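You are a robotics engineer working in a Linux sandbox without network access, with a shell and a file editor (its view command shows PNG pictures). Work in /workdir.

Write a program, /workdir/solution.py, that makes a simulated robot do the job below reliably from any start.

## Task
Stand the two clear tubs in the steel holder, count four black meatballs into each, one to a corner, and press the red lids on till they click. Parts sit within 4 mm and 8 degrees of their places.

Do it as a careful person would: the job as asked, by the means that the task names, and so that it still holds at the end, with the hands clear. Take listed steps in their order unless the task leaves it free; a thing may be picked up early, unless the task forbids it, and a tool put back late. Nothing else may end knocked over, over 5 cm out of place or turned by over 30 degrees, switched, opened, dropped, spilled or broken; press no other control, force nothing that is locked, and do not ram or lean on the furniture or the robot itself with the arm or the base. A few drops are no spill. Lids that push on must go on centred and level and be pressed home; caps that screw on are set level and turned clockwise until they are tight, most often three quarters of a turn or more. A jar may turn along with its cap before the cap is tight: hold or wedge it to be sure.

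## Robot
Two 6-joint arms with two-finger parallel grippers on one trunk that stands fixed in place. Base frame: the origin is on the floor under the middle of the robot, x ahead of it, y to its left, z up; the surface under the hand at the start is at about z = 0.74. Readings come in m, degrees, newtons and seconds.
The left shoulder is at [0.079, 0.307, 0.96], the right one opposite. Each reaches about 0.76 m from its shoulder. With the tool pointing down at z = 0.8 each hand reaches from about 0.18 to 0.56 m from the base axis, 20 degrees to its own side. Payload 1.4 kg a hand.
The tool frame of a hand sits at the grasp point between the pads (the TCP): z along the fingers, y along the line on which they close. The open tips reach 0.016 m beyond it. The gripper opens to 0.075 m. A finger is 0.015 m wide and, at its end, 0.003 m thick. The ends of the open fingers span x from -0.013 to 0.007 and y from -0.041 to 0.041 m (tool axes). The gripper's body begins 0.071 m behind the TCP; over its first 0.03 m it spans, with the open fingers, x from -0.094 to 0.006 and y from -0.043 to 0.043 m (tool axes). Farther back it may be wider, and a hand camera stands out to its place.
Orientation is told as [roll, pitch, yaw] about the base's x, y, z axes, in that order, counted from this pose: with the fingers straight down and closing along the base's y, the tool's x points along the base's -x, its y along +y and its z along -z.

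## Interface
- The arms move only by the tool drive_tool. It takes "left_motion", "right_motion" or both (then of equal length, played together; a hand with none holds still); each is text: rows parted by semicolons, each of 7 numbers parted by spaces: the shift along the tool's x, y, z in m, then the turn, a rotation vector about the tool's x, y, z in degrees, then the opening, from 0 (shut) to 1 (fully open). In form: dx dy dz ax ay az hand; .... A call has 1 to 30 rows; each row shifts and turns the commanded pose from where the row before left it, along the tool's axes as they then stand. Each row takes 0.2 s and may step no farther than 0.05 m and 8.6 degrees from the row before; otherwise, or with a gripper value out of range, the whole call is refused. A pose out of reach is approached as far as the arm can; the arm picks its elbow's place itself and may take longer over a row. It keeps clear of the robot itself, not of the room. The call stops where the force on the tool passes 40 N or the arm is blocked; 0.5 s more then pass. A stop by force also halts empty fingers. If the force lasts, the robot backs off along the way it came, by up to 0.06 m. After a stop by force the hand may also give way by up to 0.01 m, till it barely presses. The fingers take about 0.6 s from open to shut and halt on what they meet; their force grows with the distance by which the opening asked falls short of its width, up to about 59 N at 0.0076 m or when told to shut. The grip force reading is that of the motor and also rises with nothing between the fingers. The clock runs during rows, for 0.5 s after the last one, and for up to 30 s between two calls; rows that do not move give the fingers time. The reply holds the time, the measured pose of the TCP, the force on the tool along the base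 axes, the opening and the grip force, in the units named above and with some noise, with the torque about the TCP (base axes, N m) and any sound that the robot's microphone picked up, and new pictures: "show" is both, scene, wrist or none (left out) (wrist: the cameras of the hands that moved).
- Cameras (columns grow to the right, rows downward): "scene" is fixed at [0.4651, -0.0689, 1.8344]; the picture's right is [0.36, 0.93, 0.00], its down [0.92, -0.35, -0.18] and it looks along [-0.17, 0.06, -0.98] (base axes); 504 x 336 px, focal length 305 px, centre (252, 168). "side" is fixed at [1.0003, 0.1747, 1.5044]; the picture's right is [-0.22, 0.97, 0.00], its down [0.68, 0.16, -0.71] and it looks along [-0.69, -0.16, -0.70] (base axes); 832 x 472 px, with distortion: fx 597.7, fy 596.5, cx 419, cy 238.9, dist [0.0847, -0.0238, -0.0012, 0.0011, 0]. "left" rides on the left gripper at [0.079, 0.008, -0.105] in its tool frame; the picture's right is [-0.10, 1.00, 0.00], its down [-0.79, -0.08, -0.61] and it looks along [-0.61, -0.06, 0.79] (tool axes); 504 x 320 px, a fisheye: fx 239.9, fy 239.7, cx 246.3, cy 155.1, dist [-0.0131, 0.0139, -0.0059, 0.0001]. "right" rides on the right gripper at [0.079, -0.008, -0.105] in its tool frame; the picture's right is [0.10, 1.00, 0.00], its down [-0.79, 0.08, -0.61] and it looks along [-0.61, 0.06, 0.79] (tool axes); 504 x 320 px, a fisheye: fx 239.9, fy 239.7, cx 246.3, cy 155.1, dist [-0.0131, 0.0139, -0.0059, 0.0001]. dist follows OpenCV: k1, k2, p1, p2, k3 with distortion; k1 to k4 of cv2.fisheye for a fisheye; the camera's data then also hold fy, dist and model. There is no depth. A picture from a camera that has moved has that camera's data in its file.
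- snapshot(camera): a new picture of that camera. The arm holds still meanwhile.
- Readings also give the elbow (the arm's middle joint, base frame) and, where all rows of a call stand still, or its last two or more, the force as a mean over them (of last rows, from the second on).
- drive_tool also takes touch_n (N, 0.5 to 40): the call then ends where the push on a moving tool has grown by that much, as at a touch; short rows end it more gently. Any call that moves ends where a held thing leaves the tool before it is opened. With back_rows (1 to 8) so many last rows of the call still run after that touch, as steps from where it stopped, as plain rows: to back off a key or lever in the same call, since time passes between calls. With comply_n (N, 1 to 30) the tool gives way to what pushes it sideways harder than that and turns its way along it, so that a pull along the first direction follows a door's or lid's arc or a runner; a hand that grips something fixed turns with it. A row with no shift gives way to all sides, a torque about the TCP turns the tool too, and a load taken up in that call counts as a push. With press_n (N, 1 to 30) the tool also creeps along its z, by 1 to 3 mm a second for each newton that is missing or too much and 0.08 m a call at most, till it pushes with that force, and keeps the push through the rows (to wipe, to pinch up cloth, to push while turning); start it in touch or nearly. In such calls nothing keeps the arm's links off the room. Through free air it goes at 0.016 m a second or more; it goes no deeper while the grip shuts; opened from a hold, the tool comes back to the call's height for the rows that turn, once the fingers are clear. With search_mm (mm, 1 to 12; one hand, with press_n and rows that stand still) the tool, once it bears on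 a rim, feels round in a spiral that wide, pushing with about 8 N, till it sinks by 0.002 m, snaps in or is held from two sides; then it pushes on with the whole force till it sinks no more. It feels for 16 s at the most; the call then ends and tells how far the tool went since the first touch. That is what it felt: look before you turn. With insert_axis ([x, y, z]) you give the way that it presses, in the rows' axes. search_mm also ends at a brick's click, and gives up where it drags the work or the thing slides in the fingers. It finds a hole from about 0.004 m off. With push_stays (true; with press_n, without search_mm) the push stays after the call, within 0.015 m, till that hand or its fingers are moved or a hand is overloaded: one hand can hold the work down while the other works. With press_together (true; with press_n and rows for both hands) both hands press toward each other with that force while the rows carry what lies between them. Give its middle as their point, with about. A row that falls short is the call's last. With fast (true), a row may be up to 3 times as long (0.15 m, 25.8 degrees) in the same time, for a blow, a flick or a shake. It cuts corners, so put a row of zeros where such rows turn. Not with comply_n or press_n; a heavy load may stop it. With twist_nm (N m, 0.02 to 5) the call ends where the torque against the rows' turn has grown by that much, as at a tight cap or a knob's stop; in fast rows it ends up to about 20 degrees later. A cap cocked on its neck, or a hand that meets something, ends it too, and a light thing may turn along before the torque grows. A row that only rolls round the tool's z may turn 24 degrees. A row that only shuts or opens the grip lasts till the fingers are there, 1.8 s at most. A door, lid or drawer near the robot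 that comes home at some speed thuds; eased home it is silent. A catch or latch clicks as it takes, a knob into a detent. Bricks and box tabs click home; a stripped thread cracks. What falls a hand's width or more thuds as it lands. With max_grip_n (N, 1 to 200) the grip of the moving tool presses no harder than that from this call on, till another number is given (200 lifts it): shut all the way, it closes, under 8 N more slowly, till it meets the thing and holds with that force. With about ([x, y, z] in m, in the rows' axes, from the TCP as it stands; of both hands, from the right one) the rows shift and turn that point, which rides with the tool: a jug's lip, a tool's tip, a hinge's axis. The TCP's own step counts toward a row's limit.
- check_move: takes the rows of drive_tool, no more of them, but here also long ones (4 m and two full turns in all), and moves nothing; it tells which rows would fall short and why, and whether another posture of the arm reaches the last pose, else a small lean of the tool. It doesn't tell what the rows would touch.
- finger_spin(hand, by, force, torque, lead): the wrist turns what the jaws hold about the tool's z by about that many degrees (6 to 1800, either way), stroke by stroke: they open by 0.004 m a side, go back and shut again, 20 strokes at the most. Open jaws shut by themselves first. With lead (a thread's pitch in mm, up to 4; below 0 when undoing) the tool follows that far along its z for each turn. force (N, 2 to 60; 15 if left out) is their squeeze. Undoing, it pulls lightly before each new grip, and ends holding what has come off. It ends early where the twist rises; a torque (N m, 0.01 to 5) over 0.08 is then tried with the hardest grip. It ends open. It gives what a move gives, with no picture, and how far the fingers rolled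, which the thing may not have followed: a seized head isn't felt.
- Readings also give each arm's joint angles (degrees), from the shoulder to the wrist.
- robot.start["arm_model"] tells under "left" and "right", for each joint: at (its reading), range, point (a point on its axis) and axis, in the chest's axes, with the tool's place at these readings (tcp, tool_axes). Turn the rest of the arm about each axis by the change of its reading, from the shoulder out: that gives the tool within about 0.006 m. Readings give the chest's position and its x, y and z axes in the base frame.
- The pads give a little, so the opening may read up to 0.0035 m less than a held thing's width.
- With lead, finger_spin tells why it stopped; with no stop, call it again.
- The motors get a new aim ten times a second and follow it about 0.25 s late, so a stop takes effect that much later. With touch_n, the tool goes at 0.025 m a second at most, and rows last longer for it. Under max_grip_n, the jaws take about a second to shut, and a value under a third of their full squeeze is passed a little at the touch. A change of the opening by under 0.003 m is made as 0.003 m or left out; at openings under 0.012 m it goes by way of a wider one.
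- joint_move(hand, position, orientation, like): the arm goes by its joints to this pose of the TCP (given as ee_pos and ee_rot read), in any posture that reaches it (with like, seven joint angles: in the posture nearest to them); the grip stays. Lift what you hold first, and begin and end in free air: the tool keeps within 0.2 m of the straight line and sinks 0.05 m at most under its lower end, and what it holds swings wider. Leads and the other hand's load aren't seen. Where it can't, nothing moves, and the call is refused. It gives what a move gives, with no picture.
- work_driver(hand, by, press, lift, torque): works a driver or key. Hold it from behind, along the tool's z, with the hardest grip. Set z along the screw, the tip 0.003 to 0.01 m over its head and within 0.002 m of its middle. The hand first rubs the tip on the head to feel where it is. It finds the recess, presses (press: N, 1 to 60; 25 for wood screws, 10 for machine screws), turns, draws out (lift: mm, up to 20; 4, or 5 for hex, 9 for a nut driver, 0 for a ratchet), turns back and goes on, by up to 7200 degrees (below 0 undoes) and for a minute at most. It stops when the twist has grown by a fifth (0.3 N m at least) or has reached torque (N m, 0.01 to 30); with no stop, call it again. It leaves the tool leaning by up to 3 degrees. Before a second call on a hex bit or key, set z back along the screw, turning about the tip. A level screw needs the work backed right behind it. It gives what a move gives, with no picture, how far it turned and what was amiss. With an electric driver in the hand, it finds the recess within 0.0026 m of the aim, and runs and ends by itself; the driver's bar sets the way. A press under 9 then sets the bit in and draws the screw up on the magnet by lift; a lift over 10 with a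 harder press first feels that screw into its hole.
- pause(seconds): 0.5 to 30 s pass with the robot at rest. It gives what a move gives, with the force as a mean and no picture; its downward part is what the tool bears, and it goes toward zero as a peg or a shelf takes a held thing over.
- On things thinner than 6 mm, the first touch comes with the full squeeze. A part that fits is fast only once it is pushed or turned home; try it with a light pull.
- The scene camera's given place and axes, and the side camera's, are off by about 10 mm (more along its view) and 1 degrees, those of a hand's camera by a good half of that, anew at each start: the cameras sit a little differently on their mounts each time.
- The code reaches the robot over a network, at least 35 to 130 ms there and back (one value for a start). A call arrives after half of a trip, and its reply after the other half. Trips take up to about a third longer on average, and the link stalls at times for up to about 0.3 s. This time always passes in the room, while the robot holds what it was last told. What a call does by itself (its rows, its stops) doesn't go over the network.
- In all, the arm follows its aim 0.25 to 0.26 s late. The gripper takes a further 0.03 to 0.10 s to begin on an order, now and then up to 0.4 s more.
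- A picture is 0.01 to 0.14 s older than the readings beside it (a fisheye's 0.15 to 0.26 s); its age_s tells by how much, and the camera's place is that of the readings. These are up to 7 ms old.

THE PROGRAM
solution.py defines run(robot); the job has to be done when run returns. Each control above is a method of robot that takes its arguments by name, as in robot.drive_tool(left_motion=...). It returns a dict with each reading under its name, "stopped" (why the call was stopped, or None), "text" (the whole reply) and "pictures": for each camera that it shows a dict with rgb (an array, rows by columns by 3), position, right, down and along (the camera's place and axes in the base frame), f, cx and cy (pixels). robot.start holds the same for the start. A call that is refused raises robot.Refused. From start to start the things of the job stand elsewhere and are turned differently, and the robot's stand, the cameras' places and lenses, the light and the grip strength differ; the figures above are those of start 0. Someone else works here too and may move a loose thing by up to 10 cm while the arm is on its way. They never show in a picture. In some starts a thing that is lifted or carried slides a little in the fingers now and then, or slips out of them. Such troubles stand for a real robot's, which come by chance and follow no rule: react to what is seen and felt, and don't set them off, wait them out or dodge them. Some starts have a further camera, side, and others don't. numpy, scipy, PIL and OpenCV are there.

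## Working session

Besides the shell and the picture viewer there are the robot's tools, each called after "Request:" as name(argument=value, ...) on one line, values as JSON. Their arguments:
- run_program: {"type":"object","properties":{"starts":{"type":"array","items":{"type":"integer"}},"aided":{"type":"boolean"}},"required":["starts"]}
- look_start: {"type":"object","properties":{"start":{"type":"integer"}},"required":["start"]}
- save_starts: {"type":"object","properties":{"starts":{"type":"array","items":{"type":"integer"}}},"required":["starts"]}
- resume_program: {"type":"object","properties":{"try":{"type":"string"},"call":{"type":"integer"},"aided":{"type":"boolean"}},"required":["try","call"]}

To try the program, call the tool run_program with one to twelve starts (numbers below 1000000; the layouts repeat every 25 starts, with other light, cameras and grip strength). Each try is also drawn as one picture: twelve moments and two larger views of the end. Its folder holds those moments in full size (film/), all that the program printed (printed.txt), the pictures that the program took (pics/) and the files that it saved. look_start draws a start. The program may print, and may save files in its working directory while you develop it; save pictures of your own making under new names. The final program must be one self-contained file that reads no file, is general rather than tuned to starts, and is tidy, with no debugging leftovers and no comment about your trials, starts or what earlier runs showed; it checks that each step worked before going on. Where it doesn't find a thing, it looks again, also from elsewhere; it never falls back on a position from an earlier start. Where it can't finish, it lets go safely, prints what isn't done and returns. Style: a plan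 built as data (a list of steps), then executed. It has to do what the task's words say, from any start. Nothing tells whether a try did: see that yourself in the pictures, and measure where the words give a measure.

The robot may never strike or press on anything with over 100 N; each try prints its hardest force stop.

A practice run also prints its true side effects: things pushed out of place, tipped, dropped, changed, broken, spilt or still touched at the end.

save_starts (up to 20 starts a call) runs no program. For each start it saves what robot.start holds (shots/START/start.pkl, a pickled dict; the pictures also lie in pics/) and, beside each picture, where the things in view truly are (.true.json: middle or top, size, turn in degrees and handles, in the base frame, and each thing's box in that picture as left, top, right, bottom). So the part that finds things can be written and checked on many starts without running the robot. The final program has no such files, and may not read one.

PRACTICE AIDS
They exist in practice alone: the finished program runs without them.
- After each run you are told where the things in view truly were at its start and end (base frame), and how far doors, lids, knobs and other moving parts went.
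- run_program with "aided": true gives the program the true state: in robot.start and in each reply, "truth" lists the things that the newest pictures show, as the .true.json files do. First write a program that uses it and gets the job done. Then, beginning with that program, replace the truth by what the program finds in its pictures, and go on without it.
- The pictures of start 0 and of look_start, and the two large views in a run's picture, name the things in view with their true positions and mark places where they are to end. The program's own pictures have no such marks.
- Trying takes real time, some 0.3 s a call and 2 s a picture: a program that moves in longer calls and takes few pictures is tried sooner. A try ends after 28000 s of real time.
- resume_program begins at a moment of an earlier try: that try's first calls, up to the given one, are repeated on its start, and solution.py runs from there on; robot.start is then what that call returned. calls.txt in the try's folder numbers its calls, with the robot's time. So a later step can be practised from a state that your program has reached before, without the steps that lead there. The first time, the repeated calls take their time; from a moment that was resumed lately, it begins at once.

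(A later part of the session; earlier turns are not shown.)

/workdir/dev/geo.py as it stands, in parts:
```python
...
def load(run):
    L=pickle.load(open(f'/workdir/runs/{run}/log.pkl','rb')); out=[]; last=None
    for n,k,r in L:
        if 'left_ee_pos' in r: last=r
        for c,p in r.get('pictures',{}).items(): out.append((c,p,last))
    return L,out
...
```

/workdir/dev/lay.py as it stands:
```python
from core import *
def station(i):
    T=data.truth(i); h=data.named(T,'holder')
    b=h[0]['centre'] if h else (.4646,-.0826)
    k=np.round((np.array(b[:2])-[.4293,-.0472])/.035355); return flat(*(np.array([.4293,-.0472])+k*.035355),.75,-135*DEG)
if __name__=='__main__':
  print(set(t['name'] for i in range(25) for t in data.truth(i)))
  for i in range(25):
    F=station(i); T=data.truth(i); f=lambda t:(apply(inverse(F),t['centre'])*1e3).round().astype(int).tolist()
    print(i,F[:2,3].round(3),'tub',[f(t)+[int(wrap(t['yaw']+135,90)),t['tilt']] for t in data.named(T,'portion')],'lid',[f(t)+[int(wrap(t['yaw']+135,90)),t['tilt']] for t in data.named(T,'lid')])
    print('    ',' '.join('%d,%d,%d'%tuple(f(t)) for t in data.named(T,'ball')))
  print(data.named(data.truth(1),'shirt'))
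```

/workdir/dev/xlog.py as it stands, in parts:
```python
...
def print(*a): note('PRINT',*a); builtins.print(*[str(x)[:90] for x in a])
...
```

```bash
cd /workdir; cat src/70_bench.py src/80_moves.py
```

```text
# ---------------------------------------------------------------- what is known of the things

COUNTS = {"tub": 2, "lid": 2, "ball": 8}
HALF_SIZES = {"tub": TUB_HALF, "lid": LID_HALF, "ball": BALL_RADIUS}
SURE = {"tub": 0.5, "lid": 0.6, "ball": 0.5}    # the support of an edge fit that shows a thing is there
VOXEL, PILE_HEIGHT = 0.008, 0.15
WORK_REGION = (*BOARD[:2], WORK_RANGE)


def outline_points(kind):
    """Points in a thing's own frame whose hull encloses it."""
    half = HALF_SIZES[kind]
    if kind == "ball":
        return half * unit(np.array(list(itertools.product((-1, 0, 1), repeat=3)))) * 1.1
    top = square(0, 0, half, half, TUB_HEIGHT) if kind == "tub" else square(0, 0, KNOB_RADIUS, KNOB_RADIUS, LID_HEIGHT)
    return np.r_[square(0, 0, half, half, 0), square(0, 0, half, half, LID_PLATE), top]


class Thing:
    """A tub, lid or ball: its pose in the station frame and how surely it has been seen (over 1: from close by)."""

    def __init__(self, kind, where, score):
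        self.kind, self.pose, self.score = kind, where, score

    def boxes(self):
        half = HALF_SIZES[self.kind]
        if self.kind == "tub":
            return fence((0, 0, half, half), TUB_WALL, TUB_HEIGHT, self.pose)
        if self.kind == "lid":
            return [slab((0, 0, size, size), 0, top, self.pose) for size, top in ((half, LID_PLATE), (KNOB_RADIUS, LID_HEIGHT))]
        return [slab((0, 0, 0.8 * half, 0.8 * half), -0.8 * half, 0.8 * half, self.pose)]


class Pocket:
    """One of the holder's two places and what has been put there."""

    def __init__(self, place):
        self.place = flat(*place, PLATE_TOP)
        self.tub, self.lid, self.balls = None, None, {}

    def cell(self, corner):
        return apply(self.tub.pose, [*corner, TUB_WALL + BALL_REST])

    def rim(self):
        return self.tub.pose @ flat(0, 0, TUB_HEIGHT)


class Bench:
    """The things on the table, in the station frame, and the room that they leave."""

    def __init__(self, station):
        self.station, self.holder = station, np.eye(4)
        self.pockets = [Pocket(place) for place in POCKETS]
        self.loose, self.vain = [], []
        self.pile_points = field((*BOARD[:2], 0.5), VOXEL, z=-BOARD_THICKNESS)[:, :, None] + np.outer(
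            np.arange(0.5, 2 * PILE_HEIGHT / VOXEL), VOXEL * UP)
        self.pile_seen, self.pile_carved = np.zeros((2, *self.pile_points.shape[:3]), bool)
        self.pile_gaps = np.ones(self.pile_seen.shape)

    def things(self, without=None):
        placed = [thing for pocket in self.pockets for thing in (pocket.tub, pocket.lid) if thing]
        return [thing for thing in self.loose + placed if thing is not without]

    def seat(self, pocket):
        return self.holder @ pocket.place

    def is_placed(self, where):
        return any(pocket.tub and distance(pocket.tub.pose, where) < 0.04 for pocket in self.pockets)

    # ---- room

    def gaps(self, centres, radii, without=None):
        """For each set of spheres: its gap to each hard thing, and its gap to the pile of cloth."""
        things = self.things(without)
        boxes = [slab(BOARD, -0.1, 0), slab((0, 0, 2, 2), -0.1, -BOARD_THICKNESS), slab(*SHELF, inverse(self.station)),
                 *fence(TRAY, TRAY_WALL, TRAY_RIM), *holder_boxes(self.holder)]
        gaps = [np.linalg.norm(centres - thing.pose[:3, 3], axis=-1) - BALL_RADIUS for thing in things if thing.kind == "ball"]
        for frame, low, high in boxes + [box for thing in things if thing.kind != "ball" for box in thing.boxes()]:
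            over = np.abs(apply(inverse(frame), centres) - (low + high) / 2) - (high - low) / 2
            gaps.append(np.linalg.norm(np.maximum(over, 0), axis=-1) + np.minimum(over.max(-1), 0))
        cells = np.moveaxis(centres - self.pile_points[0, 0, 0], -1, 0) / VOXEL
        soft = ndimage.map_coordinates(self.pile_gaps, cells, order=1, mode="nearest")
        return (np.array(gaps) - radii).min(-1).T, (soft - radii).min(-1)

    def map_pile(self, views):
        """Bounds the pile of cloth: it can only be where no view shows anything else, and its sides slope."""
        for view in views:
            coloured = red_mask(view, 0.2) | (view.tint > 0.16) & (view.value > 50)
            coloured = ndimage.binary_fill_holes(cv2.morphologyEx(coloured.astype(np.uint8), cv2.MORPH_CLOSE, np.ones((7, 7))))
            pixels = view.project(self.pile_points)
            seen = view.sample(view.free, pixels) > 0.99
            inside = view.sample(coloured.astype(np.float32), pixels) > 0.01
            self.pile_seen |= seen & inside
            self.pile_carved |= seen & ~inside
        solid = np.cumprod(~self.pile_carved[..., 1:], axis=2).astype(bool)
        foot = solid[..., 0] & self.pile_seen[..., 1] & (outside(BOARD, self.pile_points[:, :, 0]) > -0.02)
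        for lid in self.things():
            if lid.kind == "lid" and lid.score > 0.8:
                foot &= np.linalg.norm(self.pile_points[:, :, 0, :2] - lid.pose[:2, 3], axis=-1) > 0.055
        patches = ndimage.label(foot)[0]
        foot &= np.bincount(patches.ravel())[patches] * VOXEL ** 2 > 0.002
        foot = ndimage.binary_dilation(foot, iterations=20, mask=solid[..., 0] & ~self.pile_seen[..., 1])
        slope = 0.025 + 1.6 * VOXEL * ndimage.distance_transform_edt(foot)
        heights = np.minimum(np.minimum((solid.sum(2) + 1) * VOXEL, slope), PILE_HEIGHT) * foot
        inside = self.pile_points[..., 2] + BOARD_THICKNESS < heights[..., None]
        if inside.any():
            self.pile_gaps = VOXEL * np.where(inside, 0.5 - ndimage.distance_transform_edt(inside),
                                              ndimage.distance_transform_edt(~inside) - 0.5)

    # ---- seeing

    def blinds(self, frame, kinds=("lid", "ball"), without=None):
        """The boxes of the holder and of things of these kinds, which hide what lies behind them, as seen from a frame."""
        boxes = holder_boxes(self.holder) + [box for thing in self.things(without) if thing.kind in kinds for box in thing.boxes()]
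        return [(inverse(frame) @ at, low, high) for at, low, high in boxes]

    def register(self, view):
        """A fit of the station's edges to a view, or None where too little of it shows."""
        guesses = [(inverse(view.pose), view.doubt)]
        if np.trace(view.doubt[3:, 3:]) > (2.2 * DEG) ** 2:
            back, seen = carry_over(self.holder), inverse(view.pose) @ self.holder
            pins = [pin_to_label(view, seen, doubt_at(view, self.holder), pair)
                    for ends in label_ends(view, PLATE_TOP) for pair in (ends, ends[::-1])]
            guesses = [(seen @ inverse(self.holder), back @ doubt @ back.T) for seen, doubt, surprise in pins if surprise < 30]
        fits = [fit_edges(view, lambda eye: station_edges(eye, self.holder), *guess, self.blinds(np.eye(4))) for guess in guesses]
        return max((fit for fit in fits if fit.count >= 15 and fit.support > 0.55), key=lambda fit: fit.score, default=None)

    def fit(self, view, kind, guess, doubt):
        """Fits a thing's edges near a guessed pose; the result's pose is in the station frame."""
        fit = fit_edges(view, EDGES[kind], inverse(view.pose) @ guess, doubt, self.blinds(guess, ()), tries=30)
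        return fit._replace(pose=view.pose @ fit.pose)

    def fit_loose(self, view, kind, where):
        """The best fit of a thing that lies at about this place in any of the ways it can."""
        if kind == "ball":
            return self.fit(view, kind, where, spread(0.003, 0.0005, 0.01, 0.01))
        fits = [self.fit(view, kind, guess, doubt + doubt_at(view, guess))
                for guess, doubt in resting(where, HALF_SIZES[kind], self.holder)]
        return max(fits, key=lambda fit: fit.support * min(fit.count, 8))

    def take_stock(self, views, kinds=COUNTS):
        """Lists anew the loose things that the views show from afar."""
        for kind in kinds:
            found = [(score - 0.25 * sum(k == kind and distance(where, at) < 0.02 for k, at in self.vain), where)
                     for score, where in find(kind, views, WORK_REGION, self.holder) if not self.is_placed(where)]
            wanted = COUNTS[kind] - sum({"tub": bool(p.tub), "lid": bool(p.lid), "ball": len(p.balls)}[kind] for p in self.pockets)
            found = thin_out([pair for pair in found if pair[0] > 0.2], 1.5 * HALF_SIZES[kind])[:wanted]
            self.loose = [thing for thing in self.loose if thing.kind != kind] + [Thing(kind, at, score) for score, at in found]
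        self.map_pile(views)

    def refresh(self, view, target, span, kinds):
        """Brings the loose things round a target up to date from a close view; returns those that it shows."""
        middle, shown = target.pose[:3, 3], []
        for kind in kinds:
            half, known = HALF_SIZES[kind], [thing for thing in self.loose if thing.kind == kind]
            found = [(score + 0.25 * any(distance(thing.pose, where) < 0.6 * half for thing in known), score, where)
                     for score, where in find(kind, [view], (*middle[:2], span), self.holder) if not self.is_placed(where)]
            for _, score, where in sorted(found, key=lambda entry: -entry[0])[:2 * COUNTS[kind]]:
                ray = unit(where[:3, 3] - view.eye)
                gaps = [np.linalg.norm(np.cross(thing.pose[:3, 3] - view.eye, ray)) for thing in known]
                thing = known[np.argmin(gaps)] if min(gaps, default=1) < 1.2 * half else Thing(kind, where, 0)
                if thing in shown:
                    continue
                fit = self.fit_loose(view, kind, where)
                if fit.count >= 4 and fit.support > SURE[kind] and score + fit.support > (1.0 if thing in known else 1.25):
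                    if thing is target or -ray[2] > 0.62:
                        thing.pose, thing.score = fit.pose, 1 + fit.support
                        if thing not in known:
                            known.append(thing)
                            self.loose.append(thing)
                    shown.append(thing)
        for thing in list(self.loose):
            points = apply(thing.pose, outline_points(thing.kind))
            if (thing.kind in kinds and thing not in shown and distance(thing.pose, target.pose) < 0.8 * span
                    and view.sees(points).all() and not hidden(points[-1], view.eye, self.blinds(np.eye(4), without=thing))):
                thing.score -= 0.4
                if thing.score < 0.3:
                    self.loose.remove(thing)
        return shown

    def forget(self, thing):
        """Notes that a thing wasn't to be had where it seemed to lie."""
        self.vain.append((thing.kind, thing.pose))
        self.loose = [other for other in self.loose if other is not thing]

    def see_pocket(self, view, pocket):
        """Takes from a close view whether a tub stands in the pocket, how it stands, and where its balls lie."""
        seat = self.seat(pocket)
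        if not pocket.tub:
            fit = self.fit(view, "tub", seat, spread(0.0015, 0.003, 3, 2))
            off = six_of(inverse(seat) @ fit.pose)
            if fit.support < SURE["tub"] - 0.05 or np.abs(off / tolerance(0.004, 0.004, 5, 6)).max() > 1:
                return
            pocket.tub = Thing("tub", seat @ flat(*off[:2], 0, off[5]), 2.0)
        fit = self.fit(view, "tub", pocket.tub.pose, spread(0.001, 0.0003, 0.2, 1.0))
        if fit.support > SURE["tub"] - 0.1:
            off = (six_of(inverse(seat) @ fit.pose) + six_of(inverse(seat) @ pocket.tub.pose)) / 2
            pocket.tub.pose = seat @ flat(*off[:2], 0, off[5])
        for corner in CORNERS:
            score, where = best_ball(view, pocket.cell(corner), 0.005)
            if score > 0.3:
                pocket.balls[corner] = apply(inverse(pocket.tub.pose), where[:3, 3])[:2] - corner
        self.loose = [thing for thing in self.loose if not self.is_placed(thing.pose)]

    def follow_holder(self, view):
        """Finds the holder anew and, if it has been shifted, moves what stands in it along."""
        found = find_holder(view, 0.0, holder_edges)
        if found and np.abs(apply(found[0], square(*PLATE, 0)) - apply(self.holder, square(*PLATE, 0))).max() > 0.005:
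            for thing in set(self.things()) - set(self.loose):
                thing.pose = found[0] @ inverse(self.holder) @ thing.pose
            self.holder = found[0]


# ---------------------------------------------------------------- choosing grasps and ways

# How a kind is taken: the height of the grip on it, the openings to come with, the squeeze, the width that it then
# has, in how many turns it can be taken, and how far the hand must rise till the fingertips are clear of it.
Handling = namedtuple("Handling", "height openings force width turns clear")
HANDLING = {"tub": Handling(0.0215, (FULL_OPENING,), 12, 0.0655, 4, 0.024),
            "lid": Handling(0.019, (0.042,), 30, 0.021, 12, 0.018),
            "ball": Handling(0.0, (0.043, 0.037), 5, 0.0275, 24, 0.026)}
Grasp = namedtuple("Grasp", "cost arm thing hold opening")

GRIP_POINT = np.array([-0.001, 0, 0.0095])      # the spot between the pads that bears a thing, in tool axes
VIEW_POINT = np.array([0.024, 0, 0.07])         # a spot that the hand's camera sees well, in front of the fingers
PITCHES = np.radians([-20, -10, 0, 10, 20, 28, 35, 41, 46, 50])
HOVER = 0.055
PARKED = np.radians([-45, 5, 90, 85, 90, 0])


def hand_poses(point, tool_point, turns=24):
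    """Tool poses, in many turns and leans, that bring a point of the tool to this point."""
    rots = [turn([0, 0, 2 * np.pi * k / turns]) @ turn([0, -pitch, 0]) @ TOOL_DOWN for k in range(turns) for pitch in PITCHES]
    return np.array([pose(rot, point - rot @ tool_point) for rot in rots])


def raised(poses, height, way=UP):
    return pose(None, height * way) @ poses


def quarters(where):
    return np.array([where @ flat(0, 0, 0, k * np.pi / 2) for k in range(4)])


def load_spheres(arm):
    """Spheres (x, y, z, radius) in tool axes that enclose what the hand holds."""
    if not arm.held:
        return []
    if arm.held.kind == "ball":
        return [(*arm.hold[:3, 3], BALL_RADIUS)]
    ticks = np.linspace(-1, 1, 4) * (HALF_SIZES[arm.held.kind] - 0.005)
    return [(*apply(arm.hold, [x, y, 0.008]), 0.008) for x in ticks for y in ticks]


def pose_costs(bench, arm, goals, opening, without=None, wanted=0.008, load=(), rise=0.0):
    """How awkward each tool pose is, come to from this far above it, and its link angles.

    Awkward are things close by, a leaning hand, joints near their ends and an elbow too straight for fine moves.
    """
    links, room = arm.reach(goals)
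    elbow = links[:, 2].copy()
    if rise and (room > 0).any():
        higher, room_there = arm.reach(raised(goals[room > 0], rise))
        elbow[room > 0] = np.minimum(elbow[room > 0], higher[:, 2])
        room[room > 0] = np.minimum(room[room > 0], room_there)
    costs, fine = np.full(len(goals), np.inf), room > 0.5 * DEG
    if fine.any():
        hard, soft = bench.gaps(*arm.spheres(links[fine], opening, load), without)
        crowded = (np.maximum(wanted - hard, 0) / wanted * 2) ** 2 + np.maximum(wanted / 4 - hard, 0) / 0.0002
        lean = np.arccos(np.clip(-goals[fine, 2, 2], -1, 1))
        costs[fine] = (crowded.sum(1) + (np.maximum(wanted + 0.004 - soft, 0) / 0.008) ** 2
                       + (np.maximum(12 * DEG - room[fine], 0) / (4 * DEG)) ** 2 + (lean / (25 * DEG)) ** 2
                       + (np.maximum(48 * DEG + arm.errors[2] - elbow[fine], 0) / (5.5 * DEG)) ** 2)
    return costs, links


def way_costs(start, ends):
    return np.abs(ends - start) @ np.array([0.3, 0.3, 0.3, 0.3, 1.0, 0.5])


def drop_poses(arm, cell, rim, opening, centre):
    """Tool poses that hold a ball's centre over the cell with the fingertips just above the rim."""
    goals = hand_poses(cell, centre)
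    spheres = np.array(hand_spheres(opening, arm.mount[:3, 3]))
    tips = spheres[spheres[:, 2] > 0]
    goals[:, 2, 3] = rim + 0.004 - (goals[:, 2, :3] @ tips[:, :3].T - tips[:, 3]).min(1)
    return goals


def tipping_cost(angle):
    """A ball that comes down tipped from the side it lay on rolls off its place."""
    return 12 * np.tanh((angle / (14 * DEG)) ** 2)


def drop_costs(bench, arm, cell):
    """For each pitch at which a ball is taken: how awkward it is to drop it into the cell."""
    goals = drop_poses(arm, cell, cell[2] - TUB_WALL - BALL_REST + TUB_HEIGHT, 0.036, GRIP_POINT)
    costs = pose_costs(bench, arm, goals, 0.036, wanted=0.004, rise=0.02)[0].reshape(-1, len(PITCHES)).min(0)
    return (costs + tipping_cost(PITCHES[:, None] - PITCHES)).min(1)


def grasps(bench, arm, things, target):
    """The best way for the arm to take each of the things at each opening, so that it can also set it on the target."""
    kind = things[0].kind
    handling = HANDLING[kind]
    holds = hand_poses(handling.height * UP, GRIP_POINT, handling.turns)
    later = np.tile(drop_costs(bench, arm, target[:3, 3]), handling.turns) if kind == "ball" else 0
    for thing in things:
        for opening in handling.openings:
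            costs, links = pose_costs(bench, arm, thing.pose @ holds, opening, thing, rise=HOVER)
            costs += later + way_costs(arm.links(), links) + (opening < handling.openings[0])
            fine = np.isfinite(costs)
            if kind != "ball" and fine.any():
                ends, there = zip(*(pose_costs(bench, arm, end @ holds[fine], opening, thing, rise=0.03)
                                    for end in quarters(target)))
                costs[fine] += np.min(np.array(ends) + way_costs(links[fine], np.array(there)), axis=0)
            yield Grasp(costs.min() + 8 * max(0.85 - thing.score, 0), arm, thing, holds[costs.argmin()], opening)


def route(bench, arm, end):
    """The postures, from the present one to the end, between which even arcs keep the arm and its load clear."""
    start, load = arm.links(), load_spheres(arm)
    ends = arm.tools([start, end])

    def gap(postures):
        hard, soft = bench.gaps(*arm.spheres(postures, arm.opening, load), arm.held)
        return np.minimum(hard.min(1), soft + 0.004)

    routes, at_ends = [[start, end]], gap([start, end])
    for lift in (0.005, 0.025, 0.05, 0.09, 0.14):
        top = ends[:, 2, 3].max() + lift
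        tops = [arm.lifted(links, top - at[2, 3]) for at, links in zip(ends, (start, end))]
        routes += [[start, tops[0], end], [start, tops[1], end], [start, *tops, end]]
    best = None
    for postures in routes:
        samples = np.concatenate([np.linspace(a, b, 3 + int(np.abs(b - a).max() / (2.5 * DEG))) for a, b in zip(postures, postures[1:])])
        gone = np.linalg.norm(arm.tools(samples)[:, None, :3, 3] - ends[:, :3, 3], axis=-1)
        wanted = np.minimum((at_ends - 0.003 + 0.25 * gone).min(1), 0.018 if arm.ready else 0.04)
        lack = (wanted - gap(samples)).max()
        if lack <= 0:
            return postures
        best = min(best or (lack, postures), (lack, postures), key=lambda pair: pair[0])
    return best[1]
```

```bash
cd /workdir; awk '/===== put ball 4 into tub 2/,0' runs/012_start102/notes.txt | cut -c1-210 | head -110
```

```text
[127] ===== put ball 4 into tub 2 cpu 103
[127] grasp right ball [-104, 173, 14] cost 7.2 open 43 lean 35 yaw -89
[128]   fingers 43.0 -> 43.2 0.0N
[129]   travel 1 [-97, 175, 76] [ 0.2 -0.1  0.1  0.   0.1 -0. ]
[129] look r 0.74/81 local [ 0.7  2.2  1.2 -0.4  0.   0.2] 
[129]   shown ['ball 1.60 err [11.1  6.9 -0. ]']
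[129] grasp right ball [-92, 178, 14] cost 3.6 open 43 lean 27 yaw -104
[130]   glide [-0.5 -0.1  0.4  0.1  0.2 -0.1] F [ 5.  -2.6  0.5]
[130] look r 0.74/81 local [ 0.1  1.   0.  -0.2  0.3  0.2] 
[130]   shown ['ball 1.50 err [5.1 4.3 0.2]']
[131]   trim 1 True [ 1.   0.3 -1.6 -0.3 -1.3 -0.3]
[132]   glide [ 0.3  0.3  0.2  0.2 -0.2 -0.1] F [ 3.7 -2.   0.2]
[132]   trim 0 True [ 0.3  0.3  0.2  0.2 -0.2 -0.1]
[133]   fingers 0.0 -> 31.8 8.1N
[133] look r 0.80/72 local [ 0.9  2.   0.2 -0.5  0.1  0.3] held err [ 3.2  4.9 -0.1] in [0.4 0.  8.9]
[134] PRINT put ball 4 into tub 2: the ball slipped out
[135]   travel 1 [433, 174, 276] [-0.2  0.6 -0.6  0.5 -0.   0. ]
[137] stock ['lid[163, 48]0.96', 'lid[163, -82]0.93', 'ball[-95, 176]0.76']
[138]   travel 1 [-59, 3, 94] [-0.4  0.1 -0.5  0.2  0.2 -1.5]
[138] look r 0.80/139 local [-1.2 -0.5 -0.1  0.1 -0.2  0.2] 
[138] inspect err [-1.7  0.9 -0.6] yaw 0.1 tilt 0.0/0 {0: [2.4, 2.5], 1: [1.0, 2.1], 2: [1.7, 0.1], 3: [1.5, -1.7]} [[17, 11, 15], [-15, 15, 15], [14, -16, 15], [-14, -14, 15]]
[139]   travel 1 [23, 8, 91] [-0.1 -0.7  0.7 -0.2  0.1  0.2]
[139] look r 0.82/166 local [-1.1  0.8  0.2 -0.  -0.  -0. ] 
[139] inspect err [ 0.3  1.5 -0.6] yaw -0.3 tilt 0.0/0 {0: [-0.7, 0.9], 1: [1.2, 1.6], 2: [1.6, 0.5]} [[-12, -16, 15], [-16, 15, 15], [15, -16, 15]]
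[139] grasp right ball [-95, 176, 14] cost 5.3 open 43 lean 27 yaw -105
[140]   fingers 43.0 -> 42.4 0.1N
[141]   travel 1 [-89, 177, 76] [ 0.2 -0.3  0.5 -0.4  0.1  0.2]
[141] look r 0.79/70 local [ 0.5  1.3  1.2 -0.2  0.1  0.3] 
[141]   shown ['ball 1.56 err [ 8.1  4.  -0.1]']
[141] grasp right ball [-87, 178, 14] cost 3.3 open 43 lean 28 yaw -89
[142]   glide [ 1.   0.4 -0.1  0.   0.   0.1] F [ 0.4 -0.4  1.2]
[142] look r 0.70/102 local [ 1.   2.   1.3 -0.1  0.   0.2] 
[142]   shown ['ball 1.60 err [ 7.3  5.  -0.2]']
[142]   trim 0 True [ 1.   0.7 -0.7  0.1  0.   0.1]
[143]   glide [-1.8  1.5  1.6  0.4  0.3  0.2] F [ 1.5 -1.5  2.5]
[143]   trim 0 True [-1.8  1.5  1.6  0.4  0.3  0.2]
[144]   fingers 0.0 -> 28.4 4.1N
[144] look r 0.65/94 local [ 0.7 -0.5 -0.6 -0.2  0.2  0.1] held err [ 8.1  1.4 -2.2] in [-1.2 -0.4  7.8]
[145] PRINT put ball 4 into tub 2: the ball slipped out
[146]   travel 1 [446, 177, 273] [-0.2  0.4 -0.2 -0.1  0.   0.8]
[148] stock ['lid[163, 48]0.96', 'lid[163, -82]0.93', 'ball[-94, 163]0.91']
[149]   travel 1 [-58, 0, 94] [-0.2 -0.3  0.2 -0.2  0.2 -0.2]
[149] look r 0.83/138 local [-2.1 -0.4  0.5 -0.  -0.   0.2] 
[149] inspect err [-1.7  1.7 -0.6] yaw 0.4 tilt 0.0/0 {0: [1.8, 2.1], 1: [0.3, 1.7], 2: [2.8, 2.7], 3: [2.5, -3.3]} [[17, 10, 15], [-15, 15, 15], [14, -17, 15], [-13, -15, 15]]
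[150]   travel 1 [28, -2, 91] [ 0.3  0.2 -0.5  0.7  0.1 -0. ]
[150] look r 0.81/140 local [-1.8  0.6  0.3 -0.1 -0.  -0.1] 
[150] inspect err [ 0.3  1.4 -0.6] yaw -0.7 tilt 0.0/0 {0: [-0.4, 1.3], 1: [1.1, 2.7], 2: [3.9, 0.8]} [[-12, -16, 15], [-16, 16, 15], [15, -16, 15]]
[150] grasp right ball [-94, 163, 14] cost 18.4 open 37 lean 27 yaw -150
[151]   fingers 37.0 -> 37.0 0.0N
[152]   travel 1 [-93, 159, 78] [ 0.1  0.1 -0.   0.5  0.2  0.2]
[152] look r 0.64/43 local [-1.2  0.7 -0.2 -0.2 -0.2  0.2] 
[152]   shown ['ball 1.67 err [-0.9  0.5  0.3]']
[152] grasp right ball [-94, 163, 14] cost 16.7 open 37 lean 35 yaw -135
[153]   glide [-1.7  1.1  2.8  0.   0.7  0.2] F [-5.   1.5 -1.2]
[153] look r 0.73/58 local [ 1.5 -1.2 -0.9 -0.1  0.1  0.1] 
[153]   shown ['ball 1.75 err [-0.9  2.9  0.5]']
[154]   trim 1 True [-0.2 -0.5  1.8 -1.2  0.9  0.8]
[155]   glide [ 0.1  0.8 -1.9 -0.1 -0.   0.1] F [-0.8 -0.4  1.1]
[155]   trim 0 True [ 0.1  0.8 -1.9 -0.1 -0.   0.1]
[156]   fingers 0.0 -> 25.2 6.7N
[156] look r 0.71/67 local [ 2.3 -0.9 -1.3 -0.1  0.3  0. ] held err [-2.2  2.4  0.1] in [-0.  -0.2 11.1]
[157]   glide [-1.   0.3  1.7  0.1 -0.2 -0. ] F [ 0.1 -0.5 -1.5]
[158]   travel 1 [71, 22, 80] [-0.  -0.2 -0.1 -0.1 -0.2 -0.2]
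[158] look r 0.78/143 local [-0.6 -0.8  0.2  0.  -0.1  0.2] held err [ 0.6  0.2 -0. ] in [ 0.2 -0.2 11.3]
[159]   glide [-1.1  0.5  0.4  0.   0.2 -0.2] F [ 0.5 -0.1  1.6]
[159] look r 0.78/144 local [-0.9  0.6  0.  -0.1  0.   0.1] held err [0.8 0.8 0.1] in [ 0.1 -0.3 11.4]
[160]   trim 1 True [-0.4 -0.7  0.2 -0.  -0.3 -0.1]
[161]   fingers 33.2 -> 33.2 0.0N
[162]   glide [-1.8  0.4  2.   0.1  0.3  0. ] F [-0.1 -1.1 -2.3]
[163]   travel 1 [41, 13, 96] [-0.1  0.3 -0.6  0.1  0.  -0. ]
[163] look r 0.84/163 local [-0.7 -0.6  0.5 -0.1  0.1  0.1] 
[163] inspect err [ 1.   1.4 -0.6] yaw -0.5 tilt 0.0/0 {0: [-1.4, 1.7], 1: [1.4, -1.1], 2: [2.7, -1.7], 3: [1.1, 1.1]} [[-13, -16, 15], [-17, 16, 15], [14, 15, 15], [15, -16, 15]]
[163] ===== press the lid onto tub 1 cpu 156
[163] grasp right lid [163, 48, 0] cost 1.8 open 42 lean 0 yaw 180
[164]   fingers 42.0 -> 42.2 0.0N
[165]   travel 1 [161, 46, 83] [-0.1 -0.  -0.1  0.3  0.2  0. ]
[165] look r 0.80/152 local [-0.6 -1.   1.   0.3  0.2  0.2] 
[165]   shown ['lid 1.91 err [0.8 1.6 0.9] yaw 0.3 tilt 0.3/0']
[165] grasp right lid [163, 49, 1] cost 1.1 open 42 lean 0 yaw -179
[166]   glide [ 2.5 -0.4  0.1 -0.2 -0.4 -0.1] F [-0.8 -0.3  1.4]
[166] look r 0.77/152 local [-0.1 -0.2  0.2  0.2  0.1  0. ] 
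[166]   shown ['lid 1.90 err [0.7 1.7 0.5] yaw 0.7 tilt 0.7/0']
[167]   trim 1 True [-0.2  0.4  0.4 -0.2  0.1 -0.1]
[168]   glide [ 0.5 -0.   0.1 -0.  -0.2  0.1] F [-0.6 -0.9  1.2]
[168]   trim 0 True [ 0.5 -0.   0.1 -0.  -0.2  0.1]
[169]   fingers 0.0 -> 20.6 27.2N
[169] look r 0.79/139 local [-0.4 -0.2 -0.1  0.  -0.1  0. ] held err [1.2 0.4 0. ] yaw 0.1 tilt 0.6/0 in [-0.7  0.  25.9]
[170]   glide [-1.6  1.4  1.4  0.3  0.2 -0. ] F [-1.1  0.4 -2.1]
[171]   travel 1 [-48, 8, 91] [-0.1  0.4 -1.   0.4 -0.1 -0.1]
[171] look r 0.81/141 local [-0.8 -0.8 -1.3 -0.3  0.4 -0.1] held err [-1.2 -0.9  0.7] yaw 0.4 tilt 0.9/1 in [-0.4 -0.  25.6]
[172]   glide [-0.3  0.   1.8  0.1  0.2  0. ] F [-0.4 -0.6  1.9]
[172] look r 0.84/144 local [-0.9 -0.7  1.7 -0.2  0.5  0.2] held err [-2.  -0.7  2.7] yaw 0.5 tilt 0.2/0 in [-0.5  0.  25.6]
[172]   trim 0 True [-0.3  0.3 -1.2 -0.2  0.1 -0.1]
[173]   glide [-0.4  1.4 -2.9  0.7  0.1  0.1] F [-2.  -0.1  4.5]
[174]   push [ -0.  -0. -12.] miss [-1.2  1.6  3.5  0.5  0.4 -0.1] F [ 1.7 -1.4 13.1]
[175]   push [ -0.  -0. -22.] miss [-1.5  1.7  6.6  0.5  0.7 -0.1] F [ 2.3 -0.3 22.8]
[177]   press 29 None F [ 3.1 -1.4  3.1]
[179]   glide [-1.2 -1.9 -3.2 -0.1 -0.   0.2] F [-0.4  0.4 -2.3]
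[179] PRINT press the lid onto tub 1: the lid did not click
[180]   travel 1 [-48, 10, 93] [ 0.1  0.3 -0.2 -0.3 -0.1 -0. ]
[180] look r 0.82/148 local [-0.7 -0.9  0.  -0.2  0.3 -0.1] held err [-1.8 -0.9  0.8] yaw -0.2 tilt 5.0/5 in [ 1.2 -0.1 25.3]
[181]   glide [-1.4 -0.2  1.4  0.2  0.3  0.1] F [-4.8  1.8 -0.7]
[181] look r 0.84/166 local [-1.3 -0.4 -0.9 -0.   0.2  0. ] held err [-0.5 -0.8  1. ] yaw 0.4 tilt 0.3/0 in [ 1.  -0.  25.3]
[188]   trim 7 False [-1.2  0.6  3.5  0.2 -0.2 -0.2]
[189] look r 0.84/167 local [-0.9 -0.9 -0.5  0.1  0.2  0.1] held err [-0.3 -0.6  0.2] yaw 0.6 tilt 0.3/0 in [ 1.   0.  25.4]
[191]   trim 2 True [-0.1  0.1  0.5  0.  -0.5  0.3]
[192]   glide [-0.6  0.5 -1.5  0.1  0.1 -0.1] F [ 6.2 -1.1 -0.6]
[193]   push [ -0.  -0. -12.] miss [-0.4 -1.6  4.3  0.1  0.1  0.2] F [-1.1  0.6 11.4]
[194]   push [ -0.  -0. -22.] miss [-2.1 -0.7  9.   0.1  0.7  0.1] F [-0.8  1.6 23.6]
[196]   press 29 None F [ 2.2 -0.1  3.5]
```

```bash
cd /workdir; cat dev/rd.py | head -40; cat > dev/lidlog.py <<'E'
import sys,pickle,numpy as np
np.set_printoptions(precision=1,suppress=True,linewidth=220)
run,a,b=sys.argv[1],int(sys.argv[2]),int(sys.argv[3]); hand=sys.argv[4] if len(sys.argv)>4 else 'right'
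LOG,LOOKS=pickle.load(open(f'runs/{run}/log.pkl','rb'))
for i in range(a,b+1):
    n,k,r=LOG[i]
    T=[t for t in r.get('truth',[]) or [] if any(w in t['name'] for w in ('lid','portion'))]
    ee=np.array(r[hand+'_ee_pos'])
    T=[t for t in T if np.linalg.norm(np.array(t['centre'][:2])-ee[:2])<.04]
    print(i,n,{x:y for x,y in k.items() if 'motion' not in x and x not in('position','orientation','like')},'t %.1f'%r['clock'],'ee',ee*1e3,'F',r[hand+'_wrist_force'],'w %.1f'%(r[hand+'_gripper_width']*1e3),r.get('heard'),[(t['name'][-3:],(np.array(t['centre'])*1e3).round(1).tolist(),t.get('yaw'),t.get('tilt')) for t in T])
E
python dev/lidlog.py 012_start102 170 181; python dev/lidlog.py 012_start102 191 199
```

```text
from core import *
from lay import station
def rd(run):
    import glob
    d=glob.glob('/workdir/runs/'+run)[0]; LOG,LOOKS=pickle.load(open(d+'/log.pkl','rb')); return LOG,LOOKS,int(d.split('start')[-1])
def view_of(LOG,K):
    v=View(LOG[K['call']][2]['pictures'][K['hand']]); v.pose,v.doubt,v.placed=K['pose'],K['doubt'],K['placed']; v.free=gripper_mask(v,K['mount'],K['opening']); return v
def bench_of(K,i):
    B=Bench(station(i%25)); B.holder=K['holder']; B.loose=[Thing(*t) for t in K['things']]; return B
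170 drive_tool {} t 474.0 ee [ 347.  -194.   813.9] F [1.0, 0.5, -2.1] w 20.6 None [('lid', [348.0, -197.0, 798.0], -135.0, 0)]
171 drive_tool {'show': 'wrist'} t 477.3 ee [465.2 -11.  843.3] F [-5.6, -2.8, -0.7] w 20.6 None [('tub', [469.0, -19.0, 775.0], -135.0, 0), ('lid', [469.0, -20.0, 826.0], -135.0, 1)]
172 drive_tool {'show': 'wrist'} t 479.4 ee [469.4 -13.1 823.7] F [-0.1, 0.7, 1.9] w 20.6 None [('tub', [469.0, -19.0, 775.0], -135.0, 0), ('lid', [470.0, -21.0, 807.0], -135.0, 0)]
173 drive_tool {} t 481.1 ee [468.6 -12.3 820.5] F [1.3, 1.5, 4.5] w 20.6 None [('tub', [469.0, -18.0, 776.0], -135.0, 2), ('lid', [469.0, -20.0, 804.0], -135.0, 1)]
174 drive_tool {} t 482.9 ee [468.  -12.6 813.9] F [-2.2, -0.2, 13.1] w 20.8 None [('tub', [468.0, -18.0, 775.0], -135.0, 0), ('lid', [470.0, -20.0, 801.0], -135.0, 5)]
175 drive_tool {} t 484.6 ee [467.6 -12.7 810.8] F [-1.8, -1.4, 22.8] w 20.8 None [('tub', [468.0, -18.0, 775.0], -135.0, 0), ('lid', [470.0, -21.0, 800.0], -134.0, 6)]
176 drive_tool {'press_n': 29, 'insert_axis': [-0.04710645070964266, -0.05924053608574018, 0.9971316568968283]} t 488.2 ee [467.6 -13.9 807.9] F [1.4, 1.3, 30.8] w 20.8 None [('tub', [468.0, -18.0, 775.0], -135.0, 0), ('lid', [470.0, -21.0, 800.0], -135.0, 6)]
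177 joint_move {'hand': 'right'} t 489.1 ee [469.  -13.3 818.2] F [-3.2, -1.2, 3.1] w 20.8 None [('tub', [468.0, -18.0, 775.0], -135.0, 0), ('lid', [471.0, -21.0, 802.0], -135.0, 6)]
178 drive_tool {} t 490.1 ee [469.7 -13.3 819.4] F [0.8, 0.4, 0.2] w 20.8 None [('tub', [468.0, -18.0, 775.0], -135.0, 0), ('lid', [471.0, -20.0, 802.0], -135.0, 6)]
179 drive_tool {} t 491.5 ee [468.9 -14.  843. ] F [0.5, 0.0, -2.3] w 20.8 None [('tub', [468.0, -18.0, 775.0], -135.0, 0), ('lid', [472.0, -23.0, 824.0], -134.0, 5)]
180 drive_tool {'show': 'wrist'} t 493.2 ee [466.7 -12.3 845.1] F [-4.2, -3.0, -0.8] w 20.8 None [('tub', [468.0, -18.0, 775.0], -135.0, 0), ('lid', [470.0, -22.0, 828.0], -134.0, 5)]
181 drive_tool {'show': 'wrist'} t 495.3 ee [467.6 -10.9 824.7] F [4.7, 2.1, -0.7] w 20.8 None [('tub', [468.0, -18.0, 775.0], -135.0, 0), ('lid', [470.0, -21.0, 805.0], -135.0, 0)]
191 drive_tool {} t 506.8 ee [467.7 -10.4 826.6] F [2.7, 1.0, 0.3] w 20.6 None [('tub', [468.0, -18.0, 775.0], -135.0, 0), ('lid', [471.0, -20.0, 807.0], -135.0, 1)]
192 drive_tool {} t 508.1 ee [465.9 -11.1 820.7] F [-5.1, -3.6, -0.6] w 20.6 None [('tub', [468.0, -18.0, 775.0], -135.0, 0), ('lid', [471.0, -21.0, 804.0], -135.0, 0)]
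193 drive_tool {} t 509.9 ee [467.6 -12.5 814.8] F [1.2, 0.4, 11.4] w 20.8 None [('tub', [468.0, -18.0, 775.0], -135.0, 1), ('lid', [471.0, -21.0, 801.0], -135.0, 5)]
194 drive_tool {} t 511.7 ee [465.7 -13.  810. ] F [1.7, -0.6, 23.6] w 20.8 None [('tub', [468.0, -18.0, 775.0], -135.0, 0), ('lid', [471.0, -22.0, 800.0], -135.0, 6)]
195 drive_tool {'press_n': 29, 'insert_axis': [0.04884976979561326, -0.04879144987957473, 0.9976136999909155]} t 515.3 ee [465.8 -13.7 808.6] F [3.0, 0.7, 29.7] w 20.8 None [('tub', [468.0, -19.0, 775.0], -135.0, 0), ('lid', [471.0, -22.0, 800.0], -135.0, 6)]
196 joint_move {'hand': 'right'} t 516.2 ee [467.9 -12.9 817.5] F [-1.6, -1.5, 3.5] w 20.8 None [('tub', [468.0, -19.0, 775.0], -135.0, 0), ('lid', [471.0, -22.0, 801.0], -135.0, 6)]
197 drive_tool {} t 517.1 ee [468.2 -12.8 818.7] F [1.1, 1.0, 1.1] w 20.8 None [('tub', [468.0, -19.0, 775.0], -135.0, 0), ('lid', [471.0, -22.0, 801.0], -135.0, 6)]
198 drive_tool {} t 518.7 ee [467.9 -11.9 842.3] F [1.0, 0.7, -1.3] w 20.8 None [('tub', [467.0, -19.0, 775.0], -135.0, 0), ('lid', [471.0, -22.0, 822.0], -135.0, 6)]
199 drive_tool {'show': 'wrist'} t 520.3 ee [465.6 -11.5 845. ] F [-3.9, -3.0, -0.9] w 20.8 None [('tub', [467.0, -19.0, 775.0], -135.0, 0), ('lid', [470.0, -21.0, 828.0], -135.0, 6)]
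```

```bash
cd /workdir; awk '/===== press the lid onto tub 1/,0' runs/012_start126/notes.txt | grep -E "=====|push|press|PRINT|>>|held err" | cut -c1-210 | head -70
```

```text
[222] ===== press the lid onto tub 1 cpu 206
[228] look r 0.82/66 local [ 1.   0.2 -0.4  0.  -0.1  0. ] held err [-1.5  0.4 -0.8] yaw 0.0 tilt 1.7/0 in [-0.   0.2 26.2]
[230] look r 0.83/139 local [ 0.4  0.4 -0.7  0.2  0.  -0. ] held err [-0.8 -1.4  1. ] yaw -0.6 tilt 0.1/1 in [-0.1  0.1 26.2]
[231] look r 0.82/148 local [ 0.2  0.4 -1.   0.2 -0.1  0.1] held err [-1.  -2.  -0.2] yaw -0.0 tilt 0.3/1 in [-0.1  0.1 26.2]
[234]   push [ -0.  -0. -12.] miss [-1.8  3.1  7.3  0.5  0.7 -0.2] F [-0.5 -0.6 13.1]
[235]    >> None ['heard: snap']
[235]   push [ -0.  -0. -22.] miss [-3.3  4.5 11.6  0.6  1.2 -0.3] F [-0.2  0.2 23.2]
[238] ===== press the lid onto tub 2 cpu 211
[244] look r 0.79/99 local [ 0.3 -0.4 -2.2 -0.3 -0.7  0.1] held err [-0.  -1.4 -0.5] yaw -0.0 tilt 0.9/0 in [-1.1 -0.4 26.6]
[246] look r 0.84/105 local [-3.   1.1  1.2 -0.2 -0.1 -0.1] held err [0.4 0.2 1.6] yaw -0.2 tilt 0.4/1 in [-0.8 -0.3 26.3]
[247] look r 0.84/114 local [-1.2 -0.9  0.7 -0.1  0.2  0.2] held err [ 0.4 -0.6  1.2] yaw 0.6 tilt 0.3/1 in [-0.8 -0.3 26.1]
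[249] look r 0.85/115 local [-0.4 -0.4  0.5 -0.3  0.2  0.1] held err [0.  0.3 1.3] yaw 0.2 tilt 0.4/0 in [-0.8 -0.2 26.1]
[252]   push [ -0.  -0. -12.] miss [ 0.9  2.   1.8 -0.2 -0.   0.1] F [-0.8 -2.3 15.8]
[253]   push [ -0.  -0. -22.] miss [-0.2  2.3  4.7 -0.2  0.2  0. ] F [-1.3 -2.8 23. ]
[255]   press 29 None F [ 0.1 -1.6  6.1]
[257] PRINT press the lid onto tub 2: the lid did not click
[258] look r 0.83/105 local [-0.1 -1.4  0.6 -0.2  0.1  0.1] held err [0.5 0.2 0.5] yaw -0.2 tilt 0.2/2 in [-0.6 -0.5 26.6]
[259] look r 0.85/112 local [-0.6 -0.8  0.8 -0.2  0.1  0. ] held err [0.4 0.1 1. ] yaw 0.4 tilt 0.2/1 in [-0.6 -0.6 26.3]
[263]   push [ -0.  -0. -12.] miss [-1.9  1.6  0.9  0.3  0.5 -0.2] F [-1.1  0.1 14.6]
[264]   push [ -0.  -0. -22.] miss [-2.4  1.6  3.1  0.3  0.7 -0.4] F [ 2.5  0.2 22.6]
[266]   press 29 None F [ 1.6 -0.9  6.6]
[268] PRINT press the lid onto tub 2: the lid did not click
[269] look r 0.84/107 local [ 0.2 -1.2  1.1 -0.3  0.2 -0.1] held err [ 0.4 -0.2  0.6] yaw 0.9 tilt 0.5/3 in [-1.  -0.4 26.2]
[270] look r 0.86/112 local [-0.7 -0.6  1.  -0.3  0.3  0.2] held err [ 0.2 -0.1  1.9] yaw 0.3 tilt 0.4/3 in [-1.  -0.4 25.7]
[279]   push [ -0.  -0. -12.] miss [ 1.9  0.9  1.7  0.2 -0.2 -0.3] F [-3.9  0.5 16.2]
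[280]   push [ -0.  -0. -22.] miss [ 1.7  1.6  4.   0.6 -0.1 -0.8] F [-2.4  1.1 23.7]
[282]   press 29 None F [ 0.4 -0.2  5.1]
[284] PRINT press the lid onto tub 2: the lid did not click
[285] look r 0.84/108 local [-1.  -2.  -0.2 -0.2  0.1  0.1] held err [ 2.4  0.1 -0.1] yaw -0.0 tilt 5.1/5 in [ 1.1  0.4 25.8]
[286] look r 0.83/127 local [-0.4 -0.5  0.6 -0.2  0.3  0.3] held err [0.8 0.6 1.6] yaw -0.1 tilt 0.4/1 in [ 1.1  0.3 25.7]
[290]   push [ -0.  -0. -12.] miss [-3.7  1.8  7.1  0.6  0.7  0.2] F [ 1.1  0.6 12.3]
[291]    >> None ['heard: snap']
[291]   push [ -0.  -0. -22.] miss [-3.9  1.6  9.5  0.7  0.8  0.3] F [ 0.9  0.4 21.2]
```

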